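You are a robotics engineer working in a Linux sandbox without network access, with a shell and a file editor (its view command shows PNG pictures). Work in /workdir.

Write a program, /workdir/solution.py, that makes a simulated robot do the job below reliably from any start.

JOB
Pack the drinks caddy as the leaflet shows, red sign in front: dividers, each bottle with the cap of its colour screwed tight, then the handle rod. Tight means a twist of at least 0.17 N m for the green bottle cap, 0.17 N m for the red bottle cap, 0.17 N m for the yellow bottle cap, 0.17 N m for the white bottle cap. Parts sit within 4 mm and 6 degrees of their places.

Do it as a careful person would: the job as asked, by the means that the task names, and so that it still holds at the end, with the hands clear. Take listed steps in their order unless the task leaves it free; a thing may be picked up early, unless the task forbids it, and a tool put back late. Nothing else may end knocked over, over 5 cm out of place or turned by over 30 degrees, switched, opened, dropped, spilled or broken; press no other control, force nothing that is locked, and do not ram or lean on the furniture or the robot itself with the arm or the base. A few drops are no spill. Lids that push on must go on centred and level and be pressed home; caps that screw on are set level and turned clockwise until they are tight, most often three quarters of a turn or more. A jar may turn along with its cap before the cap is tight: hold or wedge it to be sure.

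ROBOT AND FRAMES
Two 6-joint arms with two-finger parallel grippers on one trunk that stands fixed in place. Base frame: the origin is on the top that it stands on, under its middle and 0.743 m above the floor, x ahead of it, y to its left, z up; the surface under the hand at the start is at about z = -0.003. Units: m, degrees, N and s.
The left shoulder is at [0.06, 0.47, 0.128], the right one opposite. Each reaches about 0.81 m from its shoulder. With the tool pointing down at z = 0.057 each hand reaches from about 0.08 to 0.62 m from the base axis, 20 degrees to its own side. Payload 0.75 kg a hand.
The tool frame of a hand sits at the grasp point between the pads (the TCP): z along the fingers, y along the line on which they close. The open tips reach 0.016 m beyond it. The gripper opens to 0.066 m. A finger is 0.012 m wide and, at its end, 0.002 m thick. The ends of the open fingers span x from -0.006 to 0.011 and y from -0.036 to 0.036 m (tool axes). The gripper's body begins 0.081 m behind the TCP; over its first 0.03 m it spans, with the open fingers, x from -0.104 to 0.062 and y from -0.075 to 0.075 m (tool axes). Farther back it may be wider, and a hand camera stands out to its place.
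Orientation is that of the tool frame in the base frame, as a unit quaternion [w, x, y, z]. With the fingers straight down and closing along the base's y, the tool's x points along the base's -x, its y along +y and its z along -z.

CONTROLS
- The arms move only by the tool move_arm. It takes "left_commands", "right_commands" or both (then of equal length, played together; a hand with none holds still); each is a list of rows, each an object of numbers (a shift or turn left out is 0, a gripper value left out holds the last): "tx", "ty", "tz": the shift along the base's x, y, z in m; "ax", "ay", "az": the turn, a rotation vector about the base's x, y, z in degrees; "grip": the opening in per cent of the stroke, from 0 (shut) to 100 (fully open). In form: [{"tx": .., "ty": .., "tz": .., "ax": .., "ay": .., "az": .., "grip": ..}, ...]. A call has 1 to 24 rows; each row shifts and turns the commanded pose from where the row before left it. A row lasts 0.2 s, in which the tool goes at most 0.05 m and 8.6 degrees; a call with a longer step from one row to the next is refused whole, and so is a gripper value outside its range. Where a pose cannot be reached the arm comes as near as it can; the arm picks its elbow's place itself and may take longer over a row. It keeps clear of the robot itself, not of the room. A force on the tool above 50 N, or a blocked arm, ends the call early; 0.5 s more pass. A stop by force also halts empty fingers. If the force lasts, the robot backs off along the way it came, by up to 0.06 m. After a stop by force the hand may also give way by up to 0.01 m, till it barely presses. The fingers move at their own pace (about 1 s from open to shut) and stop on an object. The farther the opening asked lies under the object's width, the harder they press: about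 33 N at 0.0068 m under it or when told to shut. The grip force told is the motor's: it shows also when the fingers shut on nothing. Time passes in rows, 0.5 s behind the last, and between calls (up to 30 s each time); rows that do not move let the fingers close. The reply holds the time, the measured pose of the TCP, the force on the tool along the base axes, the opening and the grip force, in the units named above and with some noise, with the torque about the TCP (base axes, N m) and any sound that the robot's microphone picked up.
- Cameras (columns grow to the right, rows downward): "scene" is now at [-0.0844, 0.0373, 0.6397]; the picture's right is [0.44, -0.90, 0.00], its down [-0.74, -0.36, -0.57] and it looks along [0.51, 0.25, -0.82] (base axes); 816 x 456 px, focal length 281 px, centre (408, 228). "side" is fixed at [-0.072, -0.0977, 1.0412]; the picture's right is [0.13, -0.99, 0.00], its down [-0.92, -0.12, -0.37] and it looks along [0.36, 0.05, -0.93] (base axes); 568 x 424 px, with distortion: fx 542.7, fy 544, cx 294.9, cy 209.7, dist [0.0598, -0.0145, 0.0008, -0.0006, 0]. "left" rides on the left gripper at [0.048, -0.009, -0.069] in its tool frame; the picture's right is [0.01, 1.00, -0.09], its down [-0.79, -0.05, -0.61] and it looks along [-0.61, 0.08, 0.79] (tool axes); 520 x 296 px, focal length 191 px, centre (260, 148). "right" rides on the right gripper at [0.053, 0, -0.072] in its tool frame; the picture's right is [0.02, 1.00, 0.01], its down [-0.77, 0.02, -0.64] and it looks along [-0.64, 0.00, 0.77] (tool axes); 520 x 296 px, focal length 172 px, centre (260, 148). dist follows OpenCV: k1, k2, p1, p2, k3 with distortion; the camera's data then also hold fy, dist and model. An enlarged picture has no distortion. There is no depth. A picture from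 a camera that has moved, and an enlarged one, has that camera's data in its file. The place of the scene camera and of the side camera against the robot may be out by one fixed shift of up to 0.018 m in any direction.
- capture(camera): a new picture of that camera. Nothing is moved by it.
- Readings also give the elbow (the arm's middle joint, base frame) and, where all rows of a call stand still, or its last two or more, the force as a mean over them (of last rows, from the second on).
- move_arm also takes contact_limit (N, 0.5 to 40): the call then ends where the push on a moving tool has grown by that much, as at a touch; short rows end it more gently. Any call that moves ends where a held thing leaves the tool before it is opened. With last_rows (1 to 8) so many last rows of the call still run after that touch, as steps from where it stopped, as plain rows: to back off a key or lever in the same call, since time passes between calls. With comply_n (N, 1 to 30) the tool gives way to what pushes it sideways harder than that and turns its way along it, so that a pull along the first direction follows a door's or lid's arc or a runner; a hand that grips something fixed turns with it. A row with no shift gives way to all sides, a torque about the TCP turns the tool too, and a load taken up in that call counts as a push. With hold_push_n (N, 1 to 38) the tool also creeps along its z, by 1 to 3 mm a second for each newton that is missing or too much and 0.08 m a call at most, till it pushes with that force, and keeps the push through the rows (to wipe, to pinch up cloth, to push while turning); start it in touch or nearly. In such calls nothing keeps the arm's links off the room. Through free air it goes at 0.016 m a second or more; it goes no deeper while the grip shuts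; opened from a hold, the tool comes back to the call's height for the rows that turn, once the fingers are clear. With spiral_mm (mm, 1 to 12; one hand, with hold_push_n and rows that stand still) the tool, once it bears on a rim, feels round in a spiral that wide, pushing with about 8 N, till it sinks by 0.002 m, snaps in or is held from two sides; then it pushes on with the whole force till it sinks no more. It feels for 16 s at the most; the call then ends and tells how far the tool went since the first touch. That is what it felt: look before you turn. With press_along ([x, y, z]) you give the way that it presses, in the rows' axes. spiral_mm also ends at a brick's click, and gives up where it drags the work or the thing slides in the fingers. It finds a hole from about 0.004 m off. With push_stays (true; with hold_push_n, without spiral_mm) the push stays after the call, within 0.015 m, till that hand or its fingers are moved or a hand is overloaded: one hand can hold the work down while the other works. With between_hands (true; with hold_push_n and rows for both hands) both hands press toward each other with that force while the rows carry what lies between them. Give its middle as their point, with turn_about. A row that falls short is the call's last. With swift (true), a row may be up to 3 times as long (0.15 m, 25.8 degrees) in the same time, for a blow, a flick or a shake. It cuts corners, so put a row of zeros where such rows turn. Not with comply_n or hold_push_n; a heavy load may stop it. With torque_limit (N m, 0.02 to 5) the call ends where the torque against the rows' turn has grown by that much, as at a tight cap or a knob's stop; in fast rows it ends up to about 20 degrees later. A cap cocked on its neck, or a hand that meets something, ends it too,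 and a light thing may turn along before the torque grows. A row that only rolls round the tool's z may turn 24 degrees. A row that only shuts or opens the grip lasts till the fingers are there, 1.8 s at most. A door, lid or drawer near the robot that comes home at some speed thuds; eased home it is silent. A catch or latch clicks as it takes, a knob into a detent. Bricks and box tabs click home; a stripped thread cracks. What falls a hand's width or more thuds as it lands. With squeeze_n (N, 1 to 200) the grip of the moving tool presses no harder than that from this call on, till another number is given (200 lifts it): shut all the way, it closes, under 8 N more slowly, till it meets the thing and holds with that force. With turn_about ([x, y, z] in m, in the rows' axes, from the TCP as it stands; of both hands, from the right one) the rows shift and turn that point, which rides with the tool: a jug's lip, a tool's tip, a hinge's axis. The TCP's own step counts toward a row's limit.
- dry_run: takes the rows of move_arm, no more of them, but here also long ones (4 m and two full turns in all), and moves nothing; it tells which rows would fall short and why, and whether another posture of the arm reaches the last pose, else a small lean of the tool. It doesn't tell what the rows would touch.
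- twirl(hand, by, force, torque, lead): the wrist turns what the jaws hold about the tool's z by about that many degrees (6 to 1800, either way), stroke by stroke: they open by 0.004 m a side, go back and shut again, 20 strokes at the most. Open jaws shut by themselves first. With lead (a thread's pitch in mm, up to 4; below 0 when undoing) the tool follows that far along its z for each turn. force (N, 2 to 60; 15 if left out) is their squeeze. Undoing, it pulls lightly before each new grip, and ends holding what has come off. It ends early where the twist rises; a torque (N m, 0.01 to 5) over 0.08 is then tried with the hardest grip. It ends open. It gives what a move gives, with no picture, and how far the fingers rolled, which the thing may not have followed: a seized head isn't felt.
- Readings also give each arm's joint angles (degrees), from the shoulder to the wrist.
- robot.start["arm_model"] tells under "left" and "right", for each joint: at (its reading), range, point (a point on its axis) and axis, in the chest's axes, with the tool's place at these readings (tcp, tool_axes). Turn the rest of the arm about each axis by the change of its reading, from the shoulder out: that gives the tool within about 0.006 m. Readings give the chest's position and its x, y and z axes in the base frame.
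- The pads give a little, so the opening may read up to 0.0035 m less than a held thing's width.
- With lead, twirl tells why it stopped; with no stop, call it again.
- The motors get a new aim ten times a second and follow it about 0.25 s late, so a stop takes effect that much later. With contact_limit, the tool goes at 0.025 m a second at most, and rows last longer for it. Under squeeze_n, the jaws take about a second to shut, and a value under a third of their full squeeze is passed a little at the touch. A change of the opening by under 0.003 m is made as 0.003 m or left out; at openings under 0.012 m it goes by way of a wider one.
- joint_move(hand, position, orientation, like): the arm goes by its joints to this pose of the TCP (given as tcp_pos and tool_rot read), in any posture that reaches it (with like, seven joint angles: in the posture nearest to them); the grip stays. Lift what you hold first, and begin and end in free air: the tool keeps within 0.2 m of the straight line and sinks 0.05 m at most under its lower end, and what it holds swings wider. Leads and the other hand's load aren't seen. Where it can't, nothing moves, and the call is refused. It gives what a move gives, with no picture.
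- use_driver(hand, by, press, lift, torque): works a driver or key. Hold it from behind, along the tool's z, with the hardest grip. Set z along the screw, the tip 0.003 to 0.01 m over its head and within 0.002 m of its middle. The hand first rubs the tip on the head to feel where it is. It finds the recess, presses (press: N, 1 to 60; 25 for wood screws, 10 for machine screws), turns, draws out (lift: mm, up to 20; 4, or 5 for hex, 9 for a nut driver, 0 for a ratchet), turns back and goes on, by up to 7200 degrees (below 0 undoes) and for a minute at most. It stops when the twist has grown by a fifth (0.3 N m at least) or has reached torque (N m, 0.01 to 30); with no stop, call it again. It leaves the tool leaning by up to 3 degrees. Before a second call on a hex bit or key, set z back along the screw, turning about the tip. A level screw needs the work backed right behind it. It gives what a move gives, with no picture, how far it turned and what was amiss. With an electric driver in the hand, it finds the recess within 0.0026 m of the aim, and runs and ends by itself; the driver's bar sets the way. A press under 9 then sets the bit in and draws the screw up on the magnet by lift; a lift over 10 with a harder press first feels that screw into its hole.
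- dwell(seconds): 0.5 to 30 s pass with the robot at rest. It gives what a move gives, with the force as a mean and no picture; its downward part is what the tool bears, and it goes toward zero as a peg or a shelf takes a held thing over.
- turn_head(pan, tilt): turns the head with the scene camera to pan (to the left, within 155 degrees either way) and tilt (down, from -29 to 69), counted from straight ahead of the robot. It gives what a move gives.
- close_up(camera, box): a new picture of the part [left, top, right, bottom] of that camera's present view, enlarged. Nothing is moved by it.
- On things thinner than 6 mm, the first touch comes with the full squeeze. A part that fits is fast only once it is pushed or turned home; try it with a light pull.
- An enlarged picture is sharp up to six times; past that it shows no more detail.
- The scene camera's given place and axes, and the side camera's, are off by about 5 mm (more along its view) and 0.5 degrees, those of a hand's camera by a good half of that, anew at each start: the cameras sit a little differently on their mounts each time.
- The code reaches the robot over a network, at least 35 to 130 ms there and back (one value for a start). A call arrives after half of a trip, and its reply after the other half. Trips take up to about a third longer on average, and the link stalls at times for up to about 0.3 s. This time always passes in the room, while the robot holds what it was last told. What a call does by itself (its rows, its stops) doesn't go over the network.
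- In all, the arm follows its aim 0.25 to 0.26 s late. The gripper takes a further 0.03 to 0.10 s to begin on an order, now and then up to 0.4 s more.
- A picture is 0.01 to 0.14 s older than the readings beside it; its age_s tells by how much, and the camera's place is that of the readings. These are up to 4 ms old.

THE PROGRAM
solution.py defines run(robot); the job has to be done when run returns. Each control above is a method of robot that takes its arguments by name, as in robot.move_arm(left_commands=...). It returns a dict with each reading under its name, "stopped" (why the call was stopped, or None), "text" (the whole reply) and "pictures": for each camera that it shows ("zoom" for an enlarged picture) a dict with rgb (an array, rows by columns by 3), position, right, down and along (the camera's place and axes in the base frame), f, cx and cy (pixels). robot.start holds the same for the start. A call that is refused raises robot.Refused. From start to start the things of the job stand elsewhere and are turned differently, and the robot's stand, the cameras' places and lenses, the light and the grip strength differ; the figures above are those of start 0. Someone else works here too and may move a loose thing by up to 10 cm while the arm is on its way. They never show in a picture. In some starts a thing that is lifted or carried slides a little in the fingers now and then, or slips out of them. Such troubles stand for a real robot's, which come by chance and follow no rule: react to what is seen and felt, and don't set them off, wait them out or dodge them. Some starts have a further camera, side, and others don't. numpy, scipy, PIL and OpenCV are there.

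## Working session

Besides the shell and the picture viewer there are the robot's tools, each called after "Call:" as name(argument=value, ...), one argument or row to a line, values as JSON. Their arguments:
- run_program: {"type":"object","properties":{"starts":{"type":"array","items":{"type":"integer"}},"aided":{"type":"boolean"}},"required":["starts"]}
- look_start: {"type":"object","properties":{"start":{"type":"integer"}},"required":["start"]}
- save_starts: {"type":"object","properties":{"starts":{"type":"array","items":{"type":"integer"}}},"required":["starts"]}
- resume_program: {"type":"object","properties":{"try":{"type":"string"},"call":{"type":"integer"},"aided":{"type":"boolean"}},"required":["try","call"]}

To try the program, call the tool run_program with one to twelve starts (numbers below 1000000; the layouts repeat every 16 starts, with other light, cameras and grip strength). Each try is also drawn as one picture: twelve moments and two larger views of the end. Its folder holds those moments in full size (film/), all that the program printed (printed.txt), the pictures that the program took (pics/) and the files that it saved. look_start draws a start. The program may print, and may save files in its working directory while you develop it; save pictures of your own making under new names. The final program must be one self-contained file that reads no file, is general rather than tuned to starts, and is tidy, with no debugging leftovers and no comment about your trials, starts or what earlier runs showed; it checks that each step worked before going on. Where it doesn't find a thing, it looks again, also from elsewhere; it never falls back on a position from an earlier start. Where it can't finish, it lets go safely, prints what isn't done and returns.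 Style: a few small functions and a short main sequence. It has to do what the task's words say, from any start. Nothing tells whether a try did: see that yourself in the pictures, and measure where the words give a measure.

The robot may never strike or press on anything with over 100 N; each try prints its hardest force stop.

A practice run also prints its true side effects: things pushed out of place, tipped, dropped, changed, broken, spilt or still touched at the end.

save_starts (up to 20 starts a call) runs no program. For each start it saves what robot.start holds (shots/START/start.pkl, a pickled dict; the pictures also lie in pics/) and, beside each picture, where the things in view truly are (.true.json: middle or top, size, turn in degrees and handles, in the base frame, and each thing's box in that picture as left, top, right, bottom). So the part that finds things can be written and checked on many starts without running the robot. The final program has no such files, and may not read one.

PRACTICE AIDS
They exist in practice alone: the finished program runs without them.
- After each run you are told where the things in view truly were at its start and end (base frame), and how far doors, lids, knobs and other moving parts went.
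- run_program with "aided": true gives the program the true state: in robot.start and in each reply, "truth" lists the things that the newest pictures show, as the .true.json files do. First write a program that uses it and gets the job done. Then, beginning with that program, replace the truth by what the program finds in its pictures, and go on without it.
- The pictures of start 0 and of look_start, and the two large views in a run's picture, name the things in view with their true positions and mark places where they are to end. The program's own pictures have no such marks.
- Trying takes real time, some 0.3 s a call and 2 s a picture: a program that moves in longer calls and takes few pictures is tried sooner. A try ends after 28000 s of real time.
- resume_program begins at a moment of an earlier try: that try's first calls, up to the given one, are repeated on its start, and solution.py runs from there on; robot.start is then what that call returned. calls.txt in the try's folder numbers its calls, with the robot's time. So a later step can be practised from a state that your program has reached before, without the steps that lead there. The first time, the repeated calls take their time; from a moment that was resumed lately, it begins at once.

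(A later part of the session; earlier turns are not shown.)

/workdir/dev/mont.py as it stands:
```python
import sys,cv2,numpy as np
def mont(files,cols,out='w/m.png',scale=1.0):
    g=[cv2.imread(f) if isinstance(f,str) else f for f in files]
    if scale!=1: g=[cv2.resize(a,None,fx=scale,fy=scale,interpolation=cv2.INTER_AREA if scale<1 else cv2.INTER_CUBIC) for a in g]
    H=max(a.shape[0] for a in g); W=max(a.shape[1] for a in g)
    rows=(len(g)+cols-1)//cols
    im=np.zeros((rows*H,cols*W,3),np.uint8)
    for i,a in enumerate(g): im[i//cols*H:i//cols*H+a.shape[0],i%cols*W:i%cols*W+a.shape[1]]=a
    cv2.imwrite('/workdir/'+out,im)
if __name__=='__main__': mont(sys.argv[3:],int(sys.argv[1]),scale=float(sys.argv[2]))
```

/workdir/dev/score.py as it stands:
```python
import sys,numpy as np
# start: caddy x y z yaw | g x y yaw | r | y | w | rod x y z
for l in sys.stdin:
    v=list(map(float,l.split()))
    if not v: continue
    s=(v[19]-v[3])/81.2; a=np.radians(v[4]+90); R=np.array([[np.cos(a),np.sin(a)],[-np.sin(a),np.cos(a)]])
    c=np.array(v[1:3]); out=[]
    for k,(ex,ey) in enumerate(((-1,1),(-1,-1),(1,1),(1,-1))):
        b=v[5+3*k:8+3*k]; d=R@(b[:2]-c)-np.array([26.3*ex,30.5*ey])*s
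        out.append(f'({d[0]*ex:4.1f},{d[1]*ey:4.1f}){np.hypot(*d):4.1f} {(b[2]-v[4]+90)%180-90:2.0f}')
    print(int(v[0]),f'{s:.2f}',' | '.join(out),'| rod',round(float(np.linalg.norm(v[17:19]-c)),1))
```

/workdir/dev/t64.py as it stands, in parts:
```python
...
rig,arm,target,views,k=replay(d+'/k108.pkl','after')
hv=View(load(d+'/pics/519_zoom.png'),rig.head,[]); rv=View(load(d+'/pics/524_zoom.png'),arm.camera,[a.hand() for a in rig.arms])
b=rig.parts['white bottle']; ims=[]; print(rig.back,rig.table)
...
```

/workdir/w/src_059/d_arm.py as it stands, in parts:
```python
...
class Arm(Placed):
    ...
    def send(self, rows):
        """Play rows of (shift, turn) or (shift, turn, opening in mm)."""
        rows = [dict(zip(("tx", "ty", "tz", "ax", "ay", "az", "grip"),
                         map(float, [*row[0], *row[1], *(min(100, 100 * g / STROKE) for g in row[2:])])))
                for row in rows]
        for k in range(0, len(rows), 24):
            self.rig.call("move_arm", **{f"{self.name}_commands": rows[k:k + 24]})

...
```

Call:
run_program(
  starts=[142,143,144,145,146,147,148,149,150,151,152,153],
)

```text
start 142: the program ran to its end; ended at 1849 s after 1900 calls; force stops 0; side effects: none; picture: runs/060_start142/film.png
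truly, at the start (base frame, m): drinks caddy middle [0.184, -0.022, 0.094], turned -99.0 degrees; long pale divider middle [0.285, 0.261, 0.038], turned 179.0 degrees; short dark divider middle [0.29, 0.203, 0.038], turned 179.0 degrees; cane juice bottle middle [0.414, -0.181, 0.063], turned 159.0 degrees; rose drink bottle middle [0.341, -0.073, 0.063], turned 82.0 degrees; turmeric drink bottle middle [0.425, -0.095, 0.063], turned -85.0 degrees; coconut milk bottle middle [0.34, -0.164, 0.063], turned -106.0 degrees; handle rod middle [0.287, 0.332, 0.023], turned 179.0 degrees; green bottle cap middle [0.207, 0.117, 0.014], turned -13.0 degrees; red bottle cap middle [0.377, 0.108, 0.014], turned -76.0 degrees; yellow bottle cap middle [0.269, 0.105, 0.014], turned -133.0 degrees; white bottle cap middle [0.314, 0.139, 0.014], turned -108.0 degrees; bottle tray middle [0.381, -0.118, 0.001], turned -96.0 degrees; packed snack box middle [0.613, 0.192, 0.223], turned -93.0 degrees; divider board middle [0.285, 0.225, 0.008], turned -1.0 degrees; packed snack box middle [0.623, 0.189, 0.168], turned -95.0 degrees
truly, at the end (base frame, m): drinks caddy middle [0.186, -0.055, 0.094], turned -90.0 degrees; long pale divider middle [0.185, -0.055, 0.035], turned 90.0 degrees; short dark divider middle [0.185, -0.054, 0.035], turned 0.0 degrees; cane juice bottle middle [0.161, -0.025, 0.065], turned 87.0 degrees; rose drink bottle middle [0.161, -0.086, 0.065], turned -92.0 degrees; turmeric drink bottle middle [0.211, -0.023, 0.065], turned -91.0 degrees; coconut milk bottle middle [0.213, -0.085, 0.065], turned 88.0 degrees; handle rod middle [0.186, -0.055, 0.175], turned 90.0 degrees; green bottle cap middle [0.161, -0.025, 0.123], turned 55.0 degrees; red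 bottle cap middle [0.161, -0.086, 0.123], turned 52.0 degrees; yellow bottle cap middle [0.211, -0.023, 0.123], turned -65.0 degrees; white bottle cap middle [0.213, -0.085, 0.123], turned 96.0 degrees; divider board middle [0.285, 0.225, 0.008], turned -1.0 degrees; bottle tray middle [0.381, -0.118, 0.001], turned -96.0 degrees

start 143: the program ran to its end; ended at 1961 s after 1830 calls; force stops 0; side effects: none; picture: runs/060_start143/film.png
truly, at the start (base frame, m): drinks caddy middle [0.151, -0.071, 0.091], turned 95.0 degrees; long pale divider middle [0.293, 0.222, 0.035], turned 169.0 degrees; short dark divider middle [0.285, 0.14, 0.035], turned 118.0 degrees; cane juice bottle middle [0.449, -0.073, 0.059], turned 107.0 degrees; rose drink bottle middle [0.345, -0.142, 0.059], turned -42.0 degrees; turmeric drink bottle middle [0.361, -0.063, 0.059], turned 105.0 degrees; coconut milk bottle middle [0.43, -0.147, 0.059], turned 29.0 degrees; handle rod middle [0.306, 0.293, 0.019], turned -11.0 degrees; green bottle cap middle [0.158, 0.115, 0.01], turned 124.0 degrees; red bottle cap middle [0.285, 0.05, 0.01], turned -55.0 degrees; yellow bottle cap middle [0.247, 0.081, 0.01], turned -22.0 degrees; white bottle cap middle [0.34, 0.075, 0.01], turned 97.0 degrees; divider board middle [0.286, 0.186, 0.004], turned -11.0 degrees; packed snack box middle [0.639, 0.139, 0.222], turned -92.0 degrees; packed snack box middle [0.65, 0.136, 0.165], turned -94.0 degrees; bottle tray middle [0.386, -0.114, -0.003], turned -100.0 degrees
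truly, at the end (base frame, m): drinks caddy middle [0.183, -0.038, 0.091], turned -90.0 degrees; long pale divider middle [0.183, -0.038, 0.032], turned 90.0 degrees; short dark divider middle [0.183, -0.037, 0.032], turned 0.0 degrees; cane juice bottle middle [0.159, -0.008, 0.062], turned 89.0 degrees; rose drink bottle middle [0.155, -0.069, 0.062], turned -90.0 degrees; turmeric drink bottle middle [0.211, -0.007, 0.062], turned 89.0 degrees; coconut milk bottle middle [0.212, -0.07, 0.062], turned -91.0 degrees; handle rod middle [0.184, -0.037, 0.173], turned -90.0 degrees; green bottle cap middle [0.159, -0.008, 0.12], turned -36.0 degrees; red bottle cap middle [0.155, -0.069, 0.12], turned 85.0 degrees; yellow bottle cap middle [0.211, -0.007, 0.12], turned -140.0 degrees; white bottle cap middle [0.212, -0.07, 0.12], turned 93.0 degrees; divider board middle [0.286, 0.187, 0.004], turned -11.0 degrees
Trouble: the white cap is not as expected.

start 144: the program ran to its end; ended at 2187 s after 1987 calls; force stops 0; side effects: none; picture: runs/060_start144/film.png
truly, at the start (base frame, m): drinks caddy middle [0.231, -0.067, 0.096], turned -118.0 degrees; long pale divider middle [0.345, 0.263, 0.04], turned -127.0 degrees; short dark divider middle [0.341, 0.192, 0.04], turned 177.0 degrees; cane juice bottle middle [0.503, -0.119, 0.065], turned 55.0 degrees; rose drink bottle middle [0.494, -0.048, 0.065], turned -9.0 degrees; turmeric drink bottle middle [0.416, -0.023, 0.065], turned -97.0 degrees; coconut milk bottle middle [0.413, -0.117, 0.065], turned 61.0 degrees; handle rod middle [0.349, 0.334, 0.025], turned 177.0 degrees; green bottle cap middle [0.314, 0.108, 0.016], turned 149.0 degrees; red bottle cap middle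 [0.423, 0.136, 0.016], turned 68.0 degrees; yellow bottle cap middle [0.364, 0.12, 0.016], turned -163.0 degrees; white bottle cap middle [0.254, 0.117, 0.016], turned 6.0 degrees; bottle tray middle [0.454, -0.08, 0.004], turned -99.0 degrees; divider board middle [0.343, 0.228, 0.01], turned -3.0 degrees; leaflet middle [0.659, -0.225, 0.128], turned -91.0 degrees; packed snack box middle [0.689, 0.19, 0.228], turned -88.0 degrees
truly, at the end (base frame, m): drinks caddy middle [0.189, -0.041, 0.096], turned -93.0 degrees; long pale divider middle [0.189, -0.04, 0.037], turned -92.0 degrees; short dark divider middle [0.189, -0.041, 0.037], turned -2.0 degrees; cane juice bottle middle [0.164, -0.01, 0.067], turned 85.0 degrees; rose drink bottle middle [0.162, -0.071, 0.067], turned -91.0 degrees; turmeric drink bottle middle [0.215, -0.011, 0.067], turned -93.0 degrees; coconut milk bottle middle [0.214, -0.071, 0.067], turned -91.0 degrees; handle rod middle [0.189, -0.041, 0.177], turned 87.0 degrees; green bottle cap middle [0.164, -0.01, 0.124], turned -31.0 degrees; red bottle cap middle [0.162, -0.071, 0.124], turned 123.0 degrees; yellow bottle cap middle [0.215, -0.011, 0.124], turned 48.0 degrees; white bottle cap middle [0.214, -0.071, 0.124], turned -114.0 degrees; divider board middle [0.342, 0.23, 0.01], turned -4.0 degrees; red checked towel middle [0.082, -0.682, 0.019], its own corners [[0.181, -0.636, 0.007], [0.108, -0.709, -0.002], [-0.016, -0.765, -0.002], [0.119, -0.631, 0.016]], 20% lying open
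Trouble: the white bottle is not as expected.
Trouble: the white bottle is not as expected.
Trouble: the white bottle is not as expected.
Trouble: the white bottle is not as expected.
Trouble: the white bottle is not as expected.

start 145: the program ran to its end; ended at 1951 s after 1907 calls; force stops 0; side effects: none; picture: runs/060_start145/film.png
truly, at the start (base frame, m): drinks caddy middle [0.206, -0.065, 0.099], turned -76.0 degrees; long pale divider middle [0.256, 0.25, 0.041], turned -47.0 degrees; short dark divider middle [0.27, 0.174, 0.041], turned -178.0 degrees; cane juice bottle middle [0.45, -0.132, 0.066], turned -124.0 degrees; rose drink bottle middle [0.432, -0.022, 0.066], turned 8.0 degrees; turmeric drink bottle middle [0.366, -0.117, 0.066], turned 117.0 degrees; coconut milk bottle middle [0.364, -0.042, 0.066], turned -84.0 degrees; handle rod middle [0.263, 0.323, 0.025], turned -178.0 degrees; green bottle cap middle [0.308, 0.107, 0.015], turned 113.0 degrees; red bottle cap middle [0.252, 0.109, 0.015], turned -36.0 degrees; yellow bottle cap middle [0.192, 0.106, 0.015], turned 157.0 degrees; white bottle cap middle [0.374, 0.1, 0.015], turned -162.0 degrees; bottle tray middle [0.406, -0.09, 0.002], turned -82.0 degrees; divider board middle [0.268, 0.211, 0.009], turned 2.0 degrees; packed snack box middle [0.616, 0.211, 0.23], turned -96.0 degrees; packed snack box middle [0.627, 0.208, 0.17], turned -98.0 degrees
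truly, at the end (base frame, m): drinks caddy middle [0.177, -0.039, 0.099], turned -87.0 degrees; long pale divider middle [0.176, -0.038, 0.038], turned -87.0 degrees; short dark divider middle [0.176, -0.039, 0.038], turned -177.0 degrees; cane juice bottle middle [0.147, -0.008, 0.069], turned -89.0 degrees; rose drink bottle middle [0.151, -0.073, 0.069], turned -86.0 degrees; turmeric drink bottle middle [0.202, -0.003, 0.069], turned -89.0 degrees; coconut milk bottle middle [0.207, -0.07, 0.069], turned 91.0 degrees; handle rod middle [0.177, -0.038, 0.184], turned -87.0 degrees; green bottle cap middle [0.147, -0.008, 0.129], turned 14.0 degrees; red bottle cap middle [0.151, -0.073, 0.129], turned -83.0 degrees; yellow bottle cap middle [0.202, -0.003, 0.129], turned 51.0 degrees; white bottle cap middle [0.207, -0.07, 0.129], turned 178.0 degrees; divider board middle [0.268, 0.212, 0.009], turned 2.0 degrees

start 146: the program ran to its end; ended at 1787 s after 1800 calls; force stops 0; side effects: none; picture: runs/060_start146/film.png
truly, at the start (base frame, m): drinks caddy middle [0.189, -0.062, 0.089], turned -85.0 degrees; long pale divider middle [0.262, 0.282, 0.034], turned 177.0 degrees; short dark divider middle [0.264, 0.192, 0.034], turned 74.0 degrees; cane juice bottle middle [0.369, -0.019, 0.058], turned -98.0 degrees; rose drink bottle middle [0.411, -0.107, 0.058], turned -123.0 degrees; turmeric drink bottle middle [0.43, -0.035, 0.058], turned 15.0 degrees; coconut milk bottle middle [0.351, -0.1, 0.058], turned -97.0 degrees; handle rod middle [0.268, 0.336, 0.018], turned 175.0 degrees; green bottle cap middle [0.336, 0.138, 0.01], turned 173.0 degrees; red bottle cap middle [0.164, 0.118, 0.01], turned -10.0 degrees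; yellow bottle cap middle [0.221, 0.127, 0.01], turned 142.0 degrees; white bottle cap middle [0.275, 0.122, 0.01], turned -66.0 degrees; divider board middle [0.258, 0.23, 0.004], turned -5.0 degrees; packed snack box middle [0.594, 0.236, 0.213], turned -81.0 degrees; packed snack box middle [0.604, 0.236, 0.162], turned -83.0 degrees; bottle tray middle [0.396, -0.064, -0.003], turned -97.0 degrees
truly, at the end (base frame, m): drinks caddy middle [0.19, -0.039, 0.089], turned -90.0 degrees; long pale divider middle [0.19, -0.038, 0.031], turned 90.0 degrees; short dark divider middle [0.19, -0.038, 0.031], turned -180.0 degrees; cane juice bottle middle [0.165, -0.01, 0.06], turned -92.0 degrees; rose drink bottle middle [0.164, -0.071, 0.06], turned 89.0 degrees; turmeric drink bottle middle [0.217, -0.008, 0.06], turned 88.0 degrees; coconut milk bottle middle [0.217, -0.071, 0.06], turned 88.0 degrees; handle rod middle [0.19, -0.039, 0.17], turned 90.0 degrees; green bottle cap middle [0.165, -0.01, 0.117], turned 114.0 degrees; red bottle cap middle [0.164, -0.071, 0.117], turned -7.0 degrees; yellow bottle cap middle [0.217, -0.008, 0.117], turned 20.0 degrees; white bottle cap middle [0.217, -0.071, 0.117], turned -22.0 degrees; divider board middle [0.258, 0.231, 0.004], turned -5.0 degrees

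start 147: the program ran to its end; ended at 1854 s after 1779 calls; force stops 0; side effects: none; picture: runs/060_start147/film.png
truly, at the start (base frame, m): drinks caddy middle [0.187, -0.064, 0.101], turned -112.0 degrees; long pale divider middle [0.318, 0.244, 0.043], turned -146.0 degrees; short dark divider middle [0.311, 0.169, 0.043], turned 75.0 degrees; cane juice bottle middle [0.458, -0.074, 0.068], turned -7.0 degrees; rose drink bottle middle [0.342, -0.13, 0.068], turned 112.0 degrees; turmeric drink bottle middle [0.363, -0.047, 0.068], turned -143.0 degrees; coconut milk bottle middle [0.428, -0.15, 0.068], turned 130.0 degrees; handle rod middle [0.31, 0.316, 0.027], turned 175.0 degrees; green bottle cap middle [0.391, 0.135, 0.017], turned -135.0 degrees; red bottle cap middle [0.207, 0.113, 0.017], turned 113.0 degrees; yellow bottle cap middle [0.267, 0.074, 0.017], turned 172.0 degrees; white bottle cap middle [0.321, 0.09, 0.017], turned 0.0 degrees; divider board middle [0.301, 0.204, 0.011], turned -5.0 degrees; bottle tray middle [0.403, -0.091, 0.004], turned -99.0 degrees; leaflet middle [0.615, -0.197, 0.13], turned -94.0 degrees; packed snack box middle [0.643, 0.174, 0.22], turned -92.0 degrees
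truly, at the end (base frame, m): drinks caddy middle [0.191, -0.036, 0.101], turned -89.0 degrees; long pale divider middle [0.19, -0.035, 0.04], turned 91.0 degrees; short dark divider middle [0.19, -0.035, 0.04], turned 0.0 degrees; cane juice bottle middle [0.164, -0.003, 0.071], turned 89.0 degrees; rose drink bottle middle [0.162, -0.07, 0.071], turned -92.0 degrees; turmeric drink bottle middle [0.219, -0.003, 0.071], turned -90.0 degrees; coconut milk bottle middle [0.219, -0.069, 0.071], turned -92.0 degrees; handle rod middle [0.19, -0.035, 0.187], turned 91.0 degrees; green bottle cap middle [0.164, -0.003, 0.131], turned -68.0 degrees; red bottle cap middle [0.162, -0.07, 0.131], turned 136.0 degrees; yellow bottle cap middle [0.219, -0.003, 0.131], turned 105.0 degrees; white bottle cap middle [0.219, -0.069, 0.131], turned -159.0 degrees; divider board middle [0.301, 0.207, 0.011], turned -5.0 degrees

start 148: the program ran to its end; ended at 1828 s after 1604 calls; force stops 0; side effects: none; picture: runs/060_start148/film.png
truly, at the start (base frame, m): drinks caddy middle [0.233, -0.001, 0.087], turned -91.0 degrees; long pale divider middle [0.252, 0.296, 0.036], turned -174.0 degrees; short dark divider middle [0.258, 0.231, 0.036], turned 99.0 degrees; cane juice bottle middle [0.393, -0.082, 0.058], turned 5.0 degrees; rose drink bottle middle [0.454, -0.054, 0.058], turned 38.0 degrees; turmeric drink bottle middle [0.484, 0.011, 0.058], turned -94.0 degrees; coconut milk bottle middle [0.389, 0.022, 0.058], turned -129.0 degrees; handle rod middle [0.221, 0.353, 0.019], turned -6.0 degrees; green bottle cap middle [0.2, 0.137, 0.013], turned -11.0 degrees; red bottle cap middle [0.33, 0.201, 0.013], turned -7.0 degrees; yellow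 bottle cap middle [0.29, 0.168, 0.013], turned -68.0 degrees; white bottle cap middle [0.248, 0.151, 0.013], turned 42.0 degrees; bottle tray middle [0.425, -0.018, 0.002], turned -85.0 degrees; divider board middle [0.255, 0.263, 0.008], turned 6.0 degrees; packed snack box middle [0.616, 0.277, 0.228], turned -68.0 degrees; packed snack box middle [0.627, 0.278, 0.17], turned -71.0 degrees
truly, at the end (base frame, m): drinks caddy middle [0.184, -0.037, 0.087], turned -90.0 degrees; long pale divider middle [0.184, -0.037, 0.033], turned 89.0 degrees; short dark divider middle [0.185, -0.037, 0.033], turned -180.0 degrees; cane juice bottle middle [0.159, -0.01, 0.06], turned 84.0 degrees; rose drink bottle middle [0.161, -0.067, 0.06], turned -93.0 degrees; turmeric drink bottle middle [0.212, -0.006, 0.06], turned -88.0 degrees; coconut milk bottle middle [0.208, -0.068, 0.06], turned -80.0 degrees; handle rod middle [0.22, 0.355, 0.019], turned -6.0 degrees; green bottle cap middle [0.159, -0.01, 0.113], turned 128.0 degrees; red bottle cap middle [0.161, -0.067, 0.113], turned 159.0 degrees; yellow bottle cap middle [0.193, -0.031, 0.094], turned -29.0 degrees; white bottle cap middle [0.208, -0.068, 0.119], turned -130.0 degrees; divider board middle [0.254, 0.265, 0.008], turned 6.0 degrees
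Trouble: stopped in row 6 (right hand): the held thing left the tool; the commanded pose is now the measured one.
Trouble: the white cap is not as expected.
Trouble: the hand does not stay over the yellow cap.
Trouble: the fingers missed the yellow cap.
Trouble: the fingers missed the yellow cap.
Trouble: the fingers missed the yellow cap.
Trouble: the fingers missed the yellow cap.
Trouble: the fingers missed the yellow cap.
Trouble: the fingers missed the yellow cap.
Trouble: the fingers missed the yellow cap.
Stopped: giving up on the yellow cap. Not done: screw tight (yellow cap), screw tight (white cap), straighten (green bottle), straighten (red bottle), straighten (yellow bottle), straighten (white bottle), insert rod (rod)

start 149: the program ran to its end; ended at 2014 s after 1985 calls; force stops 0; side effects: none; picture: runs/060_start149/film.png
truly, at the start (base frame, m): drinks caddy middle [0.208, -0.042, 0.082], turned -23.0 degrees; long pale divider middle [0.24, 0.286, 0.032], turned -172.0 degrees; short dark divider middle [0.255, 0.202, 0.032], turned 141.0 degrees; cane juice bottle middle [0.362, 0.012, 0.054], turned -91.0 degrees; rose drink bottle middle [0.373, -0.065, 0.054], turned -62.0 degrees; turmeric drink bottle middle [0.438, 0.0, 0.054], turned -148.0 degrees; coconut milk bottle middle [0.455, -0.089, 0.054], turned -1.0 degrees; handle rod middle [0.256, 0.332, 0.018], turned 179.0 degrees; green bottle cap middle [0.226, 0.157, 0.01], turned 124.0 degrees; red bottle cap middle [0.322, 0.122, 0.01], turned 93.0 degrees; yellow bottle cap middle [0.173, 0.135, 0.01], turned -76.0 degrees; white bottle cap middle [0.277, 0.118, 0.01], turned 100.0 degrees; bottle tray middle [0.403, -0.032, -0.001], turned -91.0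 degrees; divider board middle [0.255, 0.235, 0.004], turned -1.0 degrees; packed snack box middle [0.59, 0.257, 0.219], turned -85.0 degrees; packed snack box middle [0.6, 0.256, 0.165], turned -88.0 degrees
truly, at the end (base frame, m): drinks caddy middle [0.19, -0.039, 0.082], turned -91.0 degrees; long pale divider middle [0.189, -0.038, 0.029], turned 89.0 degrees; short dark divider middle [0.189, -0.038, 0.029], turned -1.0 degrees; cane juice bottle middle [0.167, -0.01, 0.056], turned -94.0 degrees; rose drink bottle middle [0.165, -0.068, 0.056], turned 87.0 degrees; turmeric drink bottle middle [0.214, -0.011, 0.056], turned -92.0 degrees; coconut milk bottle middle [0.215, -0.068, 0.056], turned -91.0 degrees; handle rod middle [0.19, -0.038, 0.156], turned -91.0 degrees; green bottle cap middle [0.167, -0.01, 0.108], turned 3.0 degrees; red bottle cap middle [0.165, -0.068, 0.108], turned 74.0 degrees; yellow bottle cap middle [0.214, -0.011, 0.108], turned 161.0 degrees; white bottle cap middle [0.215, -0.068, 0.108], turned 70.0 degrees; divider board middle [0.255, 0.234, 0.004], turned -1.0 degrees
Trouble: the caddy does not face the front.

start 150: the program ran to its end; ended at 2149 s after 2030 calls; force stops 0; side effects: none; picture: runs/060_start150/film.png
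truly, at the start (base frame, m): drinks caddy middle [0.229, -0.027, 0.093], turned 142.0 degrees; long pale divider middle [0.324, 0.283, 0.038], turned 40.0 degrees; short dark divider middle [0.31, 0.208, 0.038], turned 179.0 degrees; cane juice bottle middle [0.417, -0.087, 0.062], turned 93.0 degrees; rose drink bottle middle [0.487, 0.006, 0.062], turned -83.0 degrees; turmeric drink bottle middle [0.429, -0.008, 0.062], turned 89.0 degrees; coconut milk bottle middle [0.483, -0.078, 0.062], turned -154.0 degrees; handle rod middle [0.311, 0.351, 0.022], turned 179.0 degrees; green bottle cap middle [0.216, 0.149, 0.013], turned -88.0 degrees; red bottle cap middle [0.27, 0.148, 0.013], turned 130.0 degrees; yellow bottle cap middle [0.394, 0.112, 0.013], turned 39.0 degrees; white bottle cap middle [0.341, 0.147, 0.013], turned -55.0 degrees; divider board middle [0.31, 0.244, 0.007], turned -1.0 degrees; bottle tray middle [0.455, -0.045, 0.001], turned -87.0 degrees; packed snack box middle [0.639, 0.24, 0.218], turned -87.0 degrees; packed snack box middle [0.649, 0.238, 0.166], turned -90.0 degrees
truly, at the end (base frame, m): drinks caddy middle [0.183, -0.017, 0.093], turned -82.0 degrees; long pale divider middle [0.182, -0.016, 0.035], turned 98.0 degrees; short dark divider middle [0.183, -0.016, 0.035], turned -172.0 degrees; cane juice bottle middle [0.154, 0.009, 0.064], turned 97.0 degrees; rose drink bottle middle [0.161, -0.052, 0.064], turned 96.0 degrees; turmeric drink bottle middle [0.204, 0.019, 0.064], turned 98.0 degrees; coconut milk bottle middle [0.214, -0.043, 0.064], turned 97.0 degrees; handle rod middle [0.182, -0.015, 0.174], turned 98.0 degrees; green bottle cap middle [0.154, 0.009, 0.122], turned -140.0 degrees; red bottle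 cap middle [0.161, -0.052, 0.122], turned 46.0 degrees; yellow bottle cap middle [0.204, 0.019, 0.122], turned -43.0 degrees; white bottle cap middle [0.214, -0.043, 0.122], turned -49.0 degrees; divider board middle [0.309, 0.247, 0.007], turned -1.0 degrees
Trouble: the white bottle is not as expected.
Trouble: the white bottle is not as expected.
Trouble: the white bottle is not as expected.
Trouble: the white bottle is not as expected.

start 151: the program ran to its end; ended at 1857 s after 1869 calls; force stops 0; side effects: none; picture: runs/060_start151/film.png
truly, at the start (base frame, m): drinks caddy middle [0.163, -0.04, 0.092], turned -57.0 degrees; long pale divider middle [0.249, 0.29, 0.04], turned -180.0 degrees; short dark divider middle [0.25, 0.224, 0.04], turned -180.0 degrees; cane juice bottle middle [0.417, -0.046, 0.064], turned -55.0 degrees; rose drink bottle middle [0.394, -0.103, 0.064], turned -8.0 degrees; turmeric drink bottle middle [0.332, -0.007, 0.064], turned -74.0 degrees; coconut milk bottle middle [0.317, -0.087, 0.064], turned 61.0 degrees; handle rod middle [0.249, 0.357, 0.026], turned -180.0 degrees; green bottle cap middle [0.348, 0.153, 0.018], turned 126.0 degrees; red bottle cap middle [0.297, 0.149, 0.018], turned -78.0 degrees; yellow bottle cap middle [0.146, 0.153, 0.018], turned -176.0 degrees; white bottle cap middle [0.221, 0.17, 0.018], turned -70.0 degrees; bottle tray middle [0.366, -0.061, 0.007], turned -96.0 degrees; packed snack box middle [0.571, 0.265, 0.229], turned -76.0 degrees; packed snack box middle [0.581, 0.265, 0.173], turned -79.0 degrees; divider board middle [0.25, 0.257, 0.012], turned 0.0 degrees
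truly, at the end (base frame, m): drinks caddy middle [0.2, -0.039, 0.092], turned -94.0 degrees; long pale divider middle [0.2, -0.038, 0.037], turned 86.0 degrees; short dark divider middle [0.2, -0.038, 0.037], turned 176.0 degrees; cane juice bottle middle [0.177, -0.01, 0.065], turned -95.0 degrees; rose drink bottle middle [0.173, -0.066, 0.065], turned -94.0 degrees; turmeric drink bottle middle [0.228, -0.013, 0.065], turned -97.0 degrees; coconut milk bottle middle [0.223, -0.069, 0.065], turned -96.0 degrees; handle rod middle [0.2, -0.04, 0.167], turned -94.0 degrees; green bottle cap middle [0.177, -0.01, 0.119], turned -99.0 degrees; red bottle cap middle [0.173, -0.066, 0.119], turned 96.0 degrees; yellow bottle cap middle [0.228, -0.013, 0.119], turned 105.0 degrees; white bottle cap middle [0.223, -0.069, 0.119], turned -46.0 degrees; divider board middle [0.25, 0.259, 0.012], turned 0.0 degrees; bottle tray middle [0.366, -0.061, 0.007], turned -96.0 degrees
Trouble: the rod is not centred.

start 152: the program ran to its end; ended at 2056 s after 1991 calls; force stops 0; side effects: none; picture: runs/060_start152/film.png
truly, at the start (base frame, m): drinks caddy middle [0.196, -0.048, 0.092], turned -76.0 degrees; long pale divider middle [0.292, 0.277, 0.04], turned 0.0 degrees; short dark divider middle [0.293, 0.211, 0.04], turned -31.0 degrees; cane juice bottle middle [0.395, -0.1, 0.063], turned 86.0 degrees; rose drink bottle middle [0.489, -0.092, 0.063], turned 28.0 degrees; turmeric drink bottle middle [0.488, -0.018, 0.063], turned 91.0 degrees; coconut milk bottle middle [0.391, -0.035, 0.063], turned -94.0 degrees; handle rod middle [0.291, 0.344, 0.025], turned 1.0 degrees; green bottle cap middle [0.316, 0.152, 0.017],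 turned 86.0 degrees; red bottle cap middle [0.274, 0.127, 0.017], turned 117.0 degrees; yellow bottle cap middle [0.362, 0.155, 0.017], turned 17.0 degrees; white bottle cap middle [0.219, 0.154, 0.017], turned 134.0 degrees; divider board middle [0.292, 0.244, 0.011], turned 1.0 degrees; bottle tray middle [0.431, -0.062, 0.006], turned -88.0 degrees; leaflet middle [0.643, -0.135, 0.131], turned -87.0 degrees; packed snack box middle [0.65, 0.257, 0.224], turned -85.0 degrees
truly, at the end (base frame, m): drinks caddy middle [0.176, -0.033, 0.092], turned -89.0 degrees; long pale divider middle [0.175, -0.032, 0.037], turned -89.0 degrees; short dark divider middle [0.176, -0.032, 0.037], turned 1.0 degrees; cane juice bottle middle [0.151, -0.005, 0.064], turned 88.0 degrees; rose drink bottle middle [0.153, -0.063, 0.064], turned -87.0 degrees; turmeric drink bottle middle [0.2, -0.004, 0.064], turned 91.0 degrees; coconut milk bottle middle [0.202, -0.062, 0.064], turned 88.0 degrees; handle rod middle [0.176, -0.031, 0.168], turned -89.0 degrees; green bottle cap middle [0.151, -0.005, 0.118], turned -99.0 degrees; red bottle cap middle [0.153, -0.063, 0.118], turned -121.0 degrees; yellow bottle cap middle [0.2, -0.004, 0.118], turned -47.0 degrees; white bottle cap middle [0.202, -0.062, 0.118], turned 25.0 degrees; divider board middle [0.292, 0.247, 0.011], turned 1.0 degrees
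Trouble: the yellow bottle is not as expected.

start 153: the program ran to its end; ended at 1893 s after 1850 calls; force stops 0; side effects: none; picture: runs/060_start153/film.png
truly, at the start (base frame, m): drinks caddy middle [0.261, -0.075, 0.089], turned -69.0 degrees; long pale divider middle [0.268, 0.274, 0.034], turned -172.0 degrees; short dark divider middle [0.287, 0.207, 0.034], turned 57.0 degrees; cane juice bottle middle [0.402, -0.073, 0.058], turned 122.0 degrees; rose drink bottle middle [0.456, 0.002, 0.058], turned 123.0 degrees; turmeric drink bottle middle [0.475, -0.059, 0.058], turned 17.0 degrees; coconut milk bottle middle [0.373, 0.007, 0.058], turned -154.0 degrees; handle rod middle [0.258, 0.343, 0.019], turned -172.0 degrees; green bottle cap middle [0.363, 0.131, 0.01], turned 151.0 degrees; red bottle cap middle [0.216, 0.107, 0.01], turned -2.0 degrees; yellow bottle cap middle [0.315, 0.128, 0.01], turned -70.0 degrees; white bottle cap middle [0.261, 0.132, 0.01], turned 160.0 degrees; divider board middle [0.273, 0.239, 0.004], turned 8.0 degrees; bottle tray middle [0.419, -0.032, -0.002], turned -75.0 degrees; packed snack box middle [0.614, 0.277, 0.216], turned -97.0 degrees; packed snack box middle [0.624, 0.274, 0.163], turned -100.0 degrees
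truly, at the end (base frame, m): drinks caddy middle [0.191, -0.047, 0.089], turned -91.0 degrees; long pale divider middle [0.191, -0.046, 0.031], turned 89.0 degrees; short dark divider middle [0.191, -0.047, 0.031], turned 179.0 degrees; cane juice bottle middle [0.166, -0.015, 0.06], turned 90.0 degrees; rose drink bottle middle [0.166, -0.078, 0.06], turned 90.0 degrees; turmeric drink bottle middle [0.216, -0.016, 0.06], turned 89.0 degrees; coconut milk bottle middle [0.216, -0.08, 0.06], turned 87.0 degrees; handle rod middle [0.191, -0.045, 0.168], turned -91.0 degrees; green bottle cap middle [0.166, -0.015, 0.117], turned 30.0 degrees; red bottle cap middle [0.166, -0.078, 0.117], turned 107.0 degrees; yellow bottle cap middle [0.216, -0.016, 0.117], turned 114.0 degrees; white bottle cap middle [0.216, -0.08, 0.117], turned 76.0 degrees; divider board middle [0.273, 0.239, 0.004], turned 8.0 degrees
```

```bash
cd /workdir && python3 dev/score.py <<'E'
142 186 -55 94 -90 161 -25 87 161 -86 -92 211 -23 -91 213 -85 88 186 -55 175
143 183 -38 91 -90 159 -8 89 155 -69 -90 211 -7 89 212 -70 -91 184 -37 173
144 189 -41 96 -93 164 -10 85 162 -71 -91 215 -11 -93 214 -71 -91 189 -41 177
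145 177 -39 99 -87 147 -8 -89 151 -73 -86 202 -3 -89 207 -70 91 177 -38 184
146 190 -39 89 -90 165 -10 -92 164 -71 89 217 -8 88 217 -71 88 190 -39 170
147 191 -36 101 -89 164 -3 89 162 -70 -92 219 -3 -90 219 -69 -92 190 -35 187
149 190 -39 82 -91 167 -10 -94 165 -68 87 214 -11 -92 215 -68 -91 190 -38 156
150 183 -17 93 -82 154 9 97 161 -52 96 204 19 98 214 -43 97 182 -15 174
151 200 -39 92 -94 177 -10 -95 173 -66 -94 228 -13 -97 223 -69 -96 200 -40 167
152 176 -33 92 -89 151 -5 88 153 -63 -87 200 -4 91 202 -62 88 176 -31 168
153 191 -47 89 -91 166 -15 90 166 -78 90 216 -16 89 216 -80 87 191 -45 168
E
ls runs/060_start148/pics | sort -n | tail -n 75 | tr '\n' ' ' | sed 's/_zoom.png//g'; echo; grep -n joint_move runs/060_start148/calls.txt | cut -d: -f2 | tr '\n' ';'
```

```text
142 1.00 (-1.2,-0.4) 1.3 -3 | (-1.2, 0.6) 1.4 -2 | (-1.2, 1.6) 2.0 -1 | ( 0.8,-0.4) 0.9 -2 | rod 0.0
143 1.01 (-2.6,-0.8) 2.7 -1 | ( 1.4, 0.2) 1.5  0 | ( 1.4, 0.2) 1.5 -1 | ( 2.4, 1.2) 2.7 -1 | rod 1.4
144 1.00 ( 0.4,-0.8) 0.9 -2 | (-0.8, 0.9) 1.3  2 | (-1.8, 0.9) 2.0  0 | ( 0.3,-1.8) 1.8  2 | rod 0.0
145 1.05 ( 0.8, 0.6) 1.0 -2 | ( 0.2, 0.7) 0.7  1 | (-0.7, 2.7) 2.8 -2 | ( 0.8, 0.6) 1.0 -2 | rod 1.0
146 1.00 (-1.2,-1.4) 1.9 -2 | (-0.2, 1.6) 1.6 -1 | ( 0.8, 0.6) 1.0 -2 | ( 0.8, 1.6) 1.8 -2 | rod 0.0
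147 1.06 (-1.4, 1.2) 1.8 -2 | ( 1.7, 1.2) 2.1 -3 | ( 0.7, 0.2) 0.7 -1 | (-0.4, 1.2) 1.3 -3 | rod 1.4
149 0.91 (-0.5, 0.8) 0.9 -3 | ( 0.5, 1.6) 1.7 -2 | (-0.5, 0.6) 0.8 -1 | ( 1.5, 0.8) 1.7  0 | rod 1.0
150 1.00 (-1.1,-0.6) 1.3 -1 | ( 0.4, 1.2) 1.2 -2 | (-0.4, 2.3) 2.3  0 | ( 0.8,-0.4) 0.9 -1 | rod 2.2
151 0.92 ( 0.7,-0.8) 1.1 -1 | ( 0.8, 0.6) 1.0  0 | ( 1.8,-0.3) 1.8 -3 | ( 0.7, 0.2) 0.8 -2 | rod 1.0
152 0.94 (-0.1,-0.1) 0.2 -3 | (-1.1, 1.0) 1.5  2 | (-0.1, 0.0) 0.1  0 | ( 0.9, 0.9) 1.3 -3 | rod 2.0
153 0.97 (-0.0, 1.9) 1.9  1 | (-1.1, 1.8) 2.1  1 | (-1.1, 1.8) 2.1  0 | (-0.0, 2.9) 2.9 -2 | rod 2.0
1330 1340_zoom.json 1340 1342_zoom.json 1342 1370_zoom.json 1370 1374_zoom.json 1374 1376_zoom.json 1376 1386_zoom.json 1386 1388_zoom.json 1388 1409_zoom.json 1409 1413_zoom.json 1413 1415_zoom.json 1415 1426_zoom.json 1426 1428_zoom.json 1428 1451_zoom.json 1451 1455_zoom.json 1455 1457_zoom.json 1457 1467_zoom.json 1467 1470_zoom.json 1470 1499_zoom.json 1499 1503_zoom.json 1503 1505_zoom.json 1505 1515_zoom.json 1515 1517_zoom.json 1517 1542_zoom.json 1542 1546_zoom.json 1546 1549_zoom.json 1549 1559_zoom.json 1559 1561_zoom.json 1561 1583_zoom.json 1583 1587_zoom.json 1587 1589_zoom.json 1589 1599_zoom.json 1599 1601_zoom.json 1601 1625_zoom.json 1625 1629_zoom.json 1629 1631_zoom.json 1631 1641_zoom.json 1641 1644_zoom.json 1644 
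822 941.0 s joint_move;1050 1155.9 s joint_move;1057 1168.1 s joint_move;1257 1359.5 s joint_move;1264 1372.5 s joint_move;1298 1413.1 s joint_move;1309 1430.4 s joint_move;1338 1466.8 s joint_move;1348 1485.0 s joint_move;1380 1526.0 s joint_move;1389 1542.9 s joint_move;1425 1585.7 s joint_move;1436 1602.9 s joint_move;1469 1644.0 s joint_move;1479 1660.9 s joint_move;1508 1698.0 s joint_move;1519 1716.5 s joint_move;1551 1757.2 s joint_move;1560 1772.7 s joint_move;1596 1815.2 s joint_move;
```

```bash
cd /workdir && ls runs/060_start148/pics/*.png | sed 's/.*\///;s/_zoom.png//' | sort -n | awk '$1>690' | tr '\n' ' '; echo; sed -n '1262,1300p' runs/060_start148/calls.txt | tr '\n' ';' | sed 's/move_arm/m/g'
```

```text
691 706 707 713 714 721 722 724 725 727 728 730 731 736 737 745 747 761 762 766 767 771 772 781 782 788 789 792 793 795 796 802 803 808 810 816 817 818 819 822 824 838 839 845 846 852 853 855 856 859 860 861 862 867 868 879 881 891 893 1103 1118 1120 1130 1132 1314 1328 1330 1340 1342 1370 1374 1376 1386 1388 1409 1413 1415 1426 1428 1451 1455 1457 1467 1470 1499 1503 1505 1515 1517 1542 1546 1549 1559 1561 1583 1587 1589 1599 1601 1625 1629 1631 1641 1644 
1262 1367.9 s m;1263 1369.0 s m;1264 1372.5 s joint_move;1265 1373.5 s m;1266 1374.5 s m;1267 1374.5 s close_up;1268 1377.1 s m;1269 1377.1 s close_up;1270 1378.3 s m;1271 1379.3 s m;1272 1380.2 s m;1273 1381.2 s m;1274 1382.2 s m;1275 1383.3 s m;1276 1384.5 s m;1277 1388.1 s m;1278 1389.6 s m;1279 1389.7 s close_up;1280 1393.7 s m;1281 1393.8 s close_up;1282 1396.0 s m;1283 1396.9 s m;1284 1397.9 s m;1285 1398.8 s m;1286 1399.8 s m;1287 1400.7 s m;1288 1401.5 s m;1289 1402.2 s m;1290 1403.0 s m;1291 1403.8 s m;1292 1404.5 s m;1293 1405.3 s m;1294 1406.1 s m;1295 1407.1 s m;1296 1408.4 s m;1297 1409.6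 s m;1298 1413.1 s joint_move;1299 1414.4 s m;1300 1415.4 s m;
```

```bash
cd /workdir && P=runs/060_start148/pics; python3 dev/mont.py 3 1 $P/808_zoom.png $P/810_zoom.png $P/1314_zoom.png $P/1340_zoom.png $P/1342_zoom.png $P/1386_zoom.png $P/1388_zoom.png $P/1370_zoom.png; python3 -c "
from PIL import Image; print(Image.open('/workdir/w/m.png').size)"
```

```text
(2448, 1368)
```

View /workdir/w/m.png

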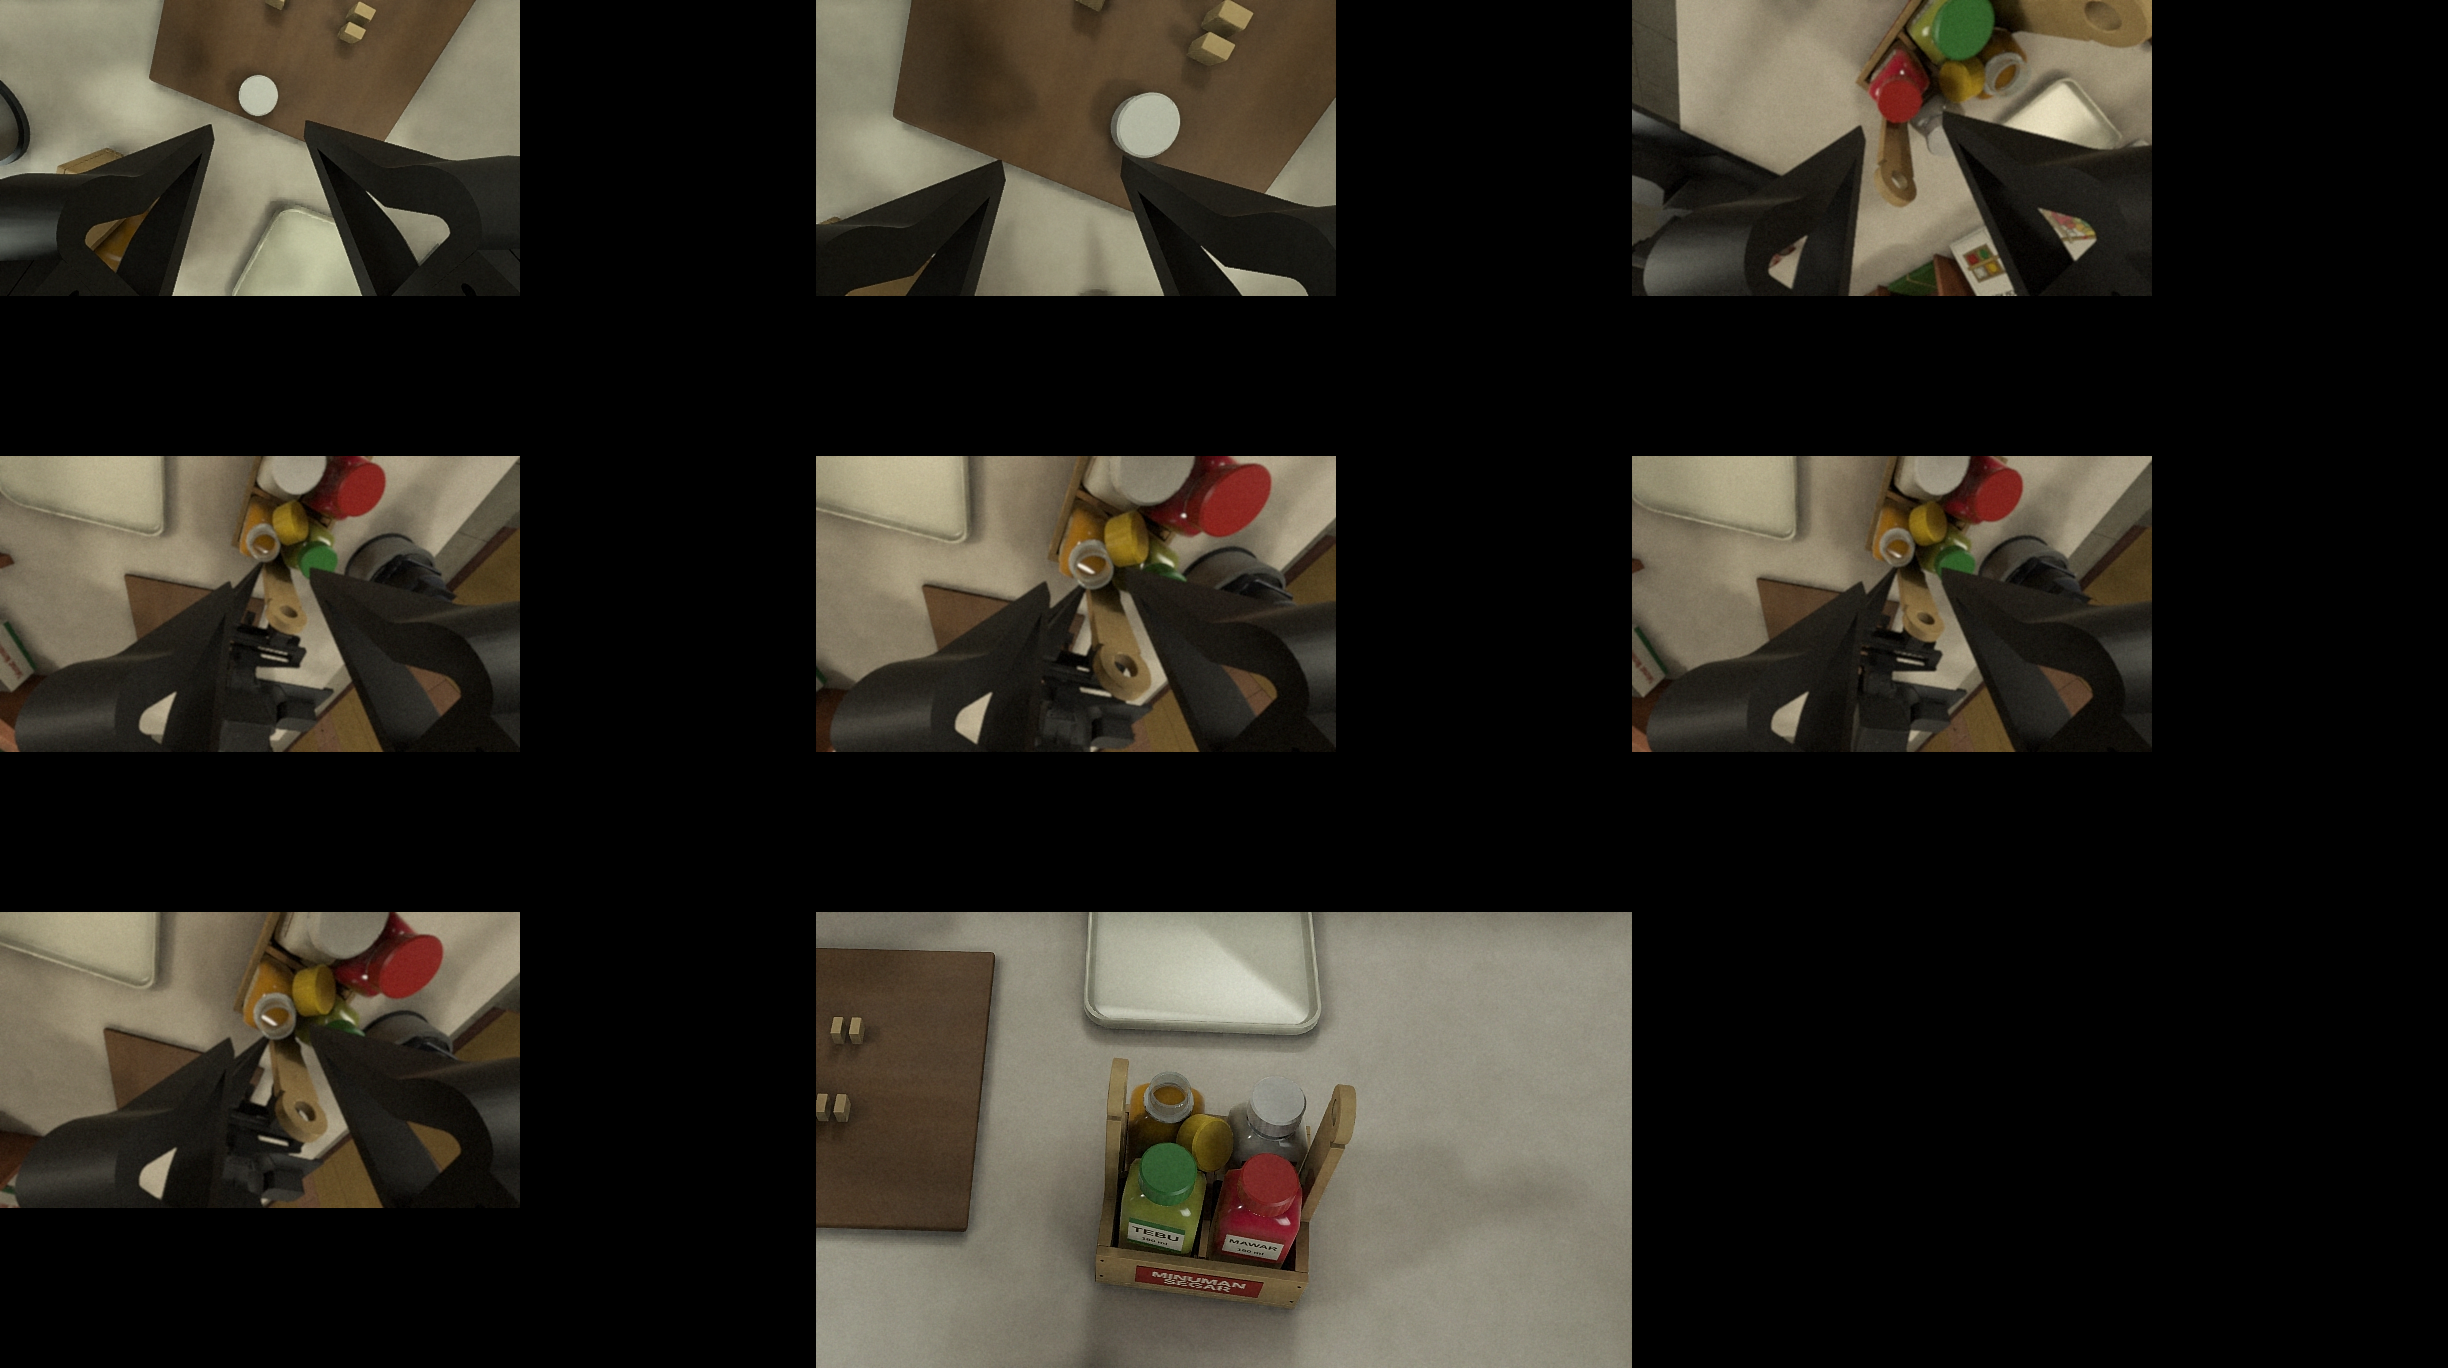

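```bash
cd /workdir && P=runs/060_start148/pics; python3 dev/mont.py 3 0.8 $(for n in 802 803 819 839 867 868 893 1103 1132; do echo $P/${n}_zoom.png; done)
```

```text
(no output)
```

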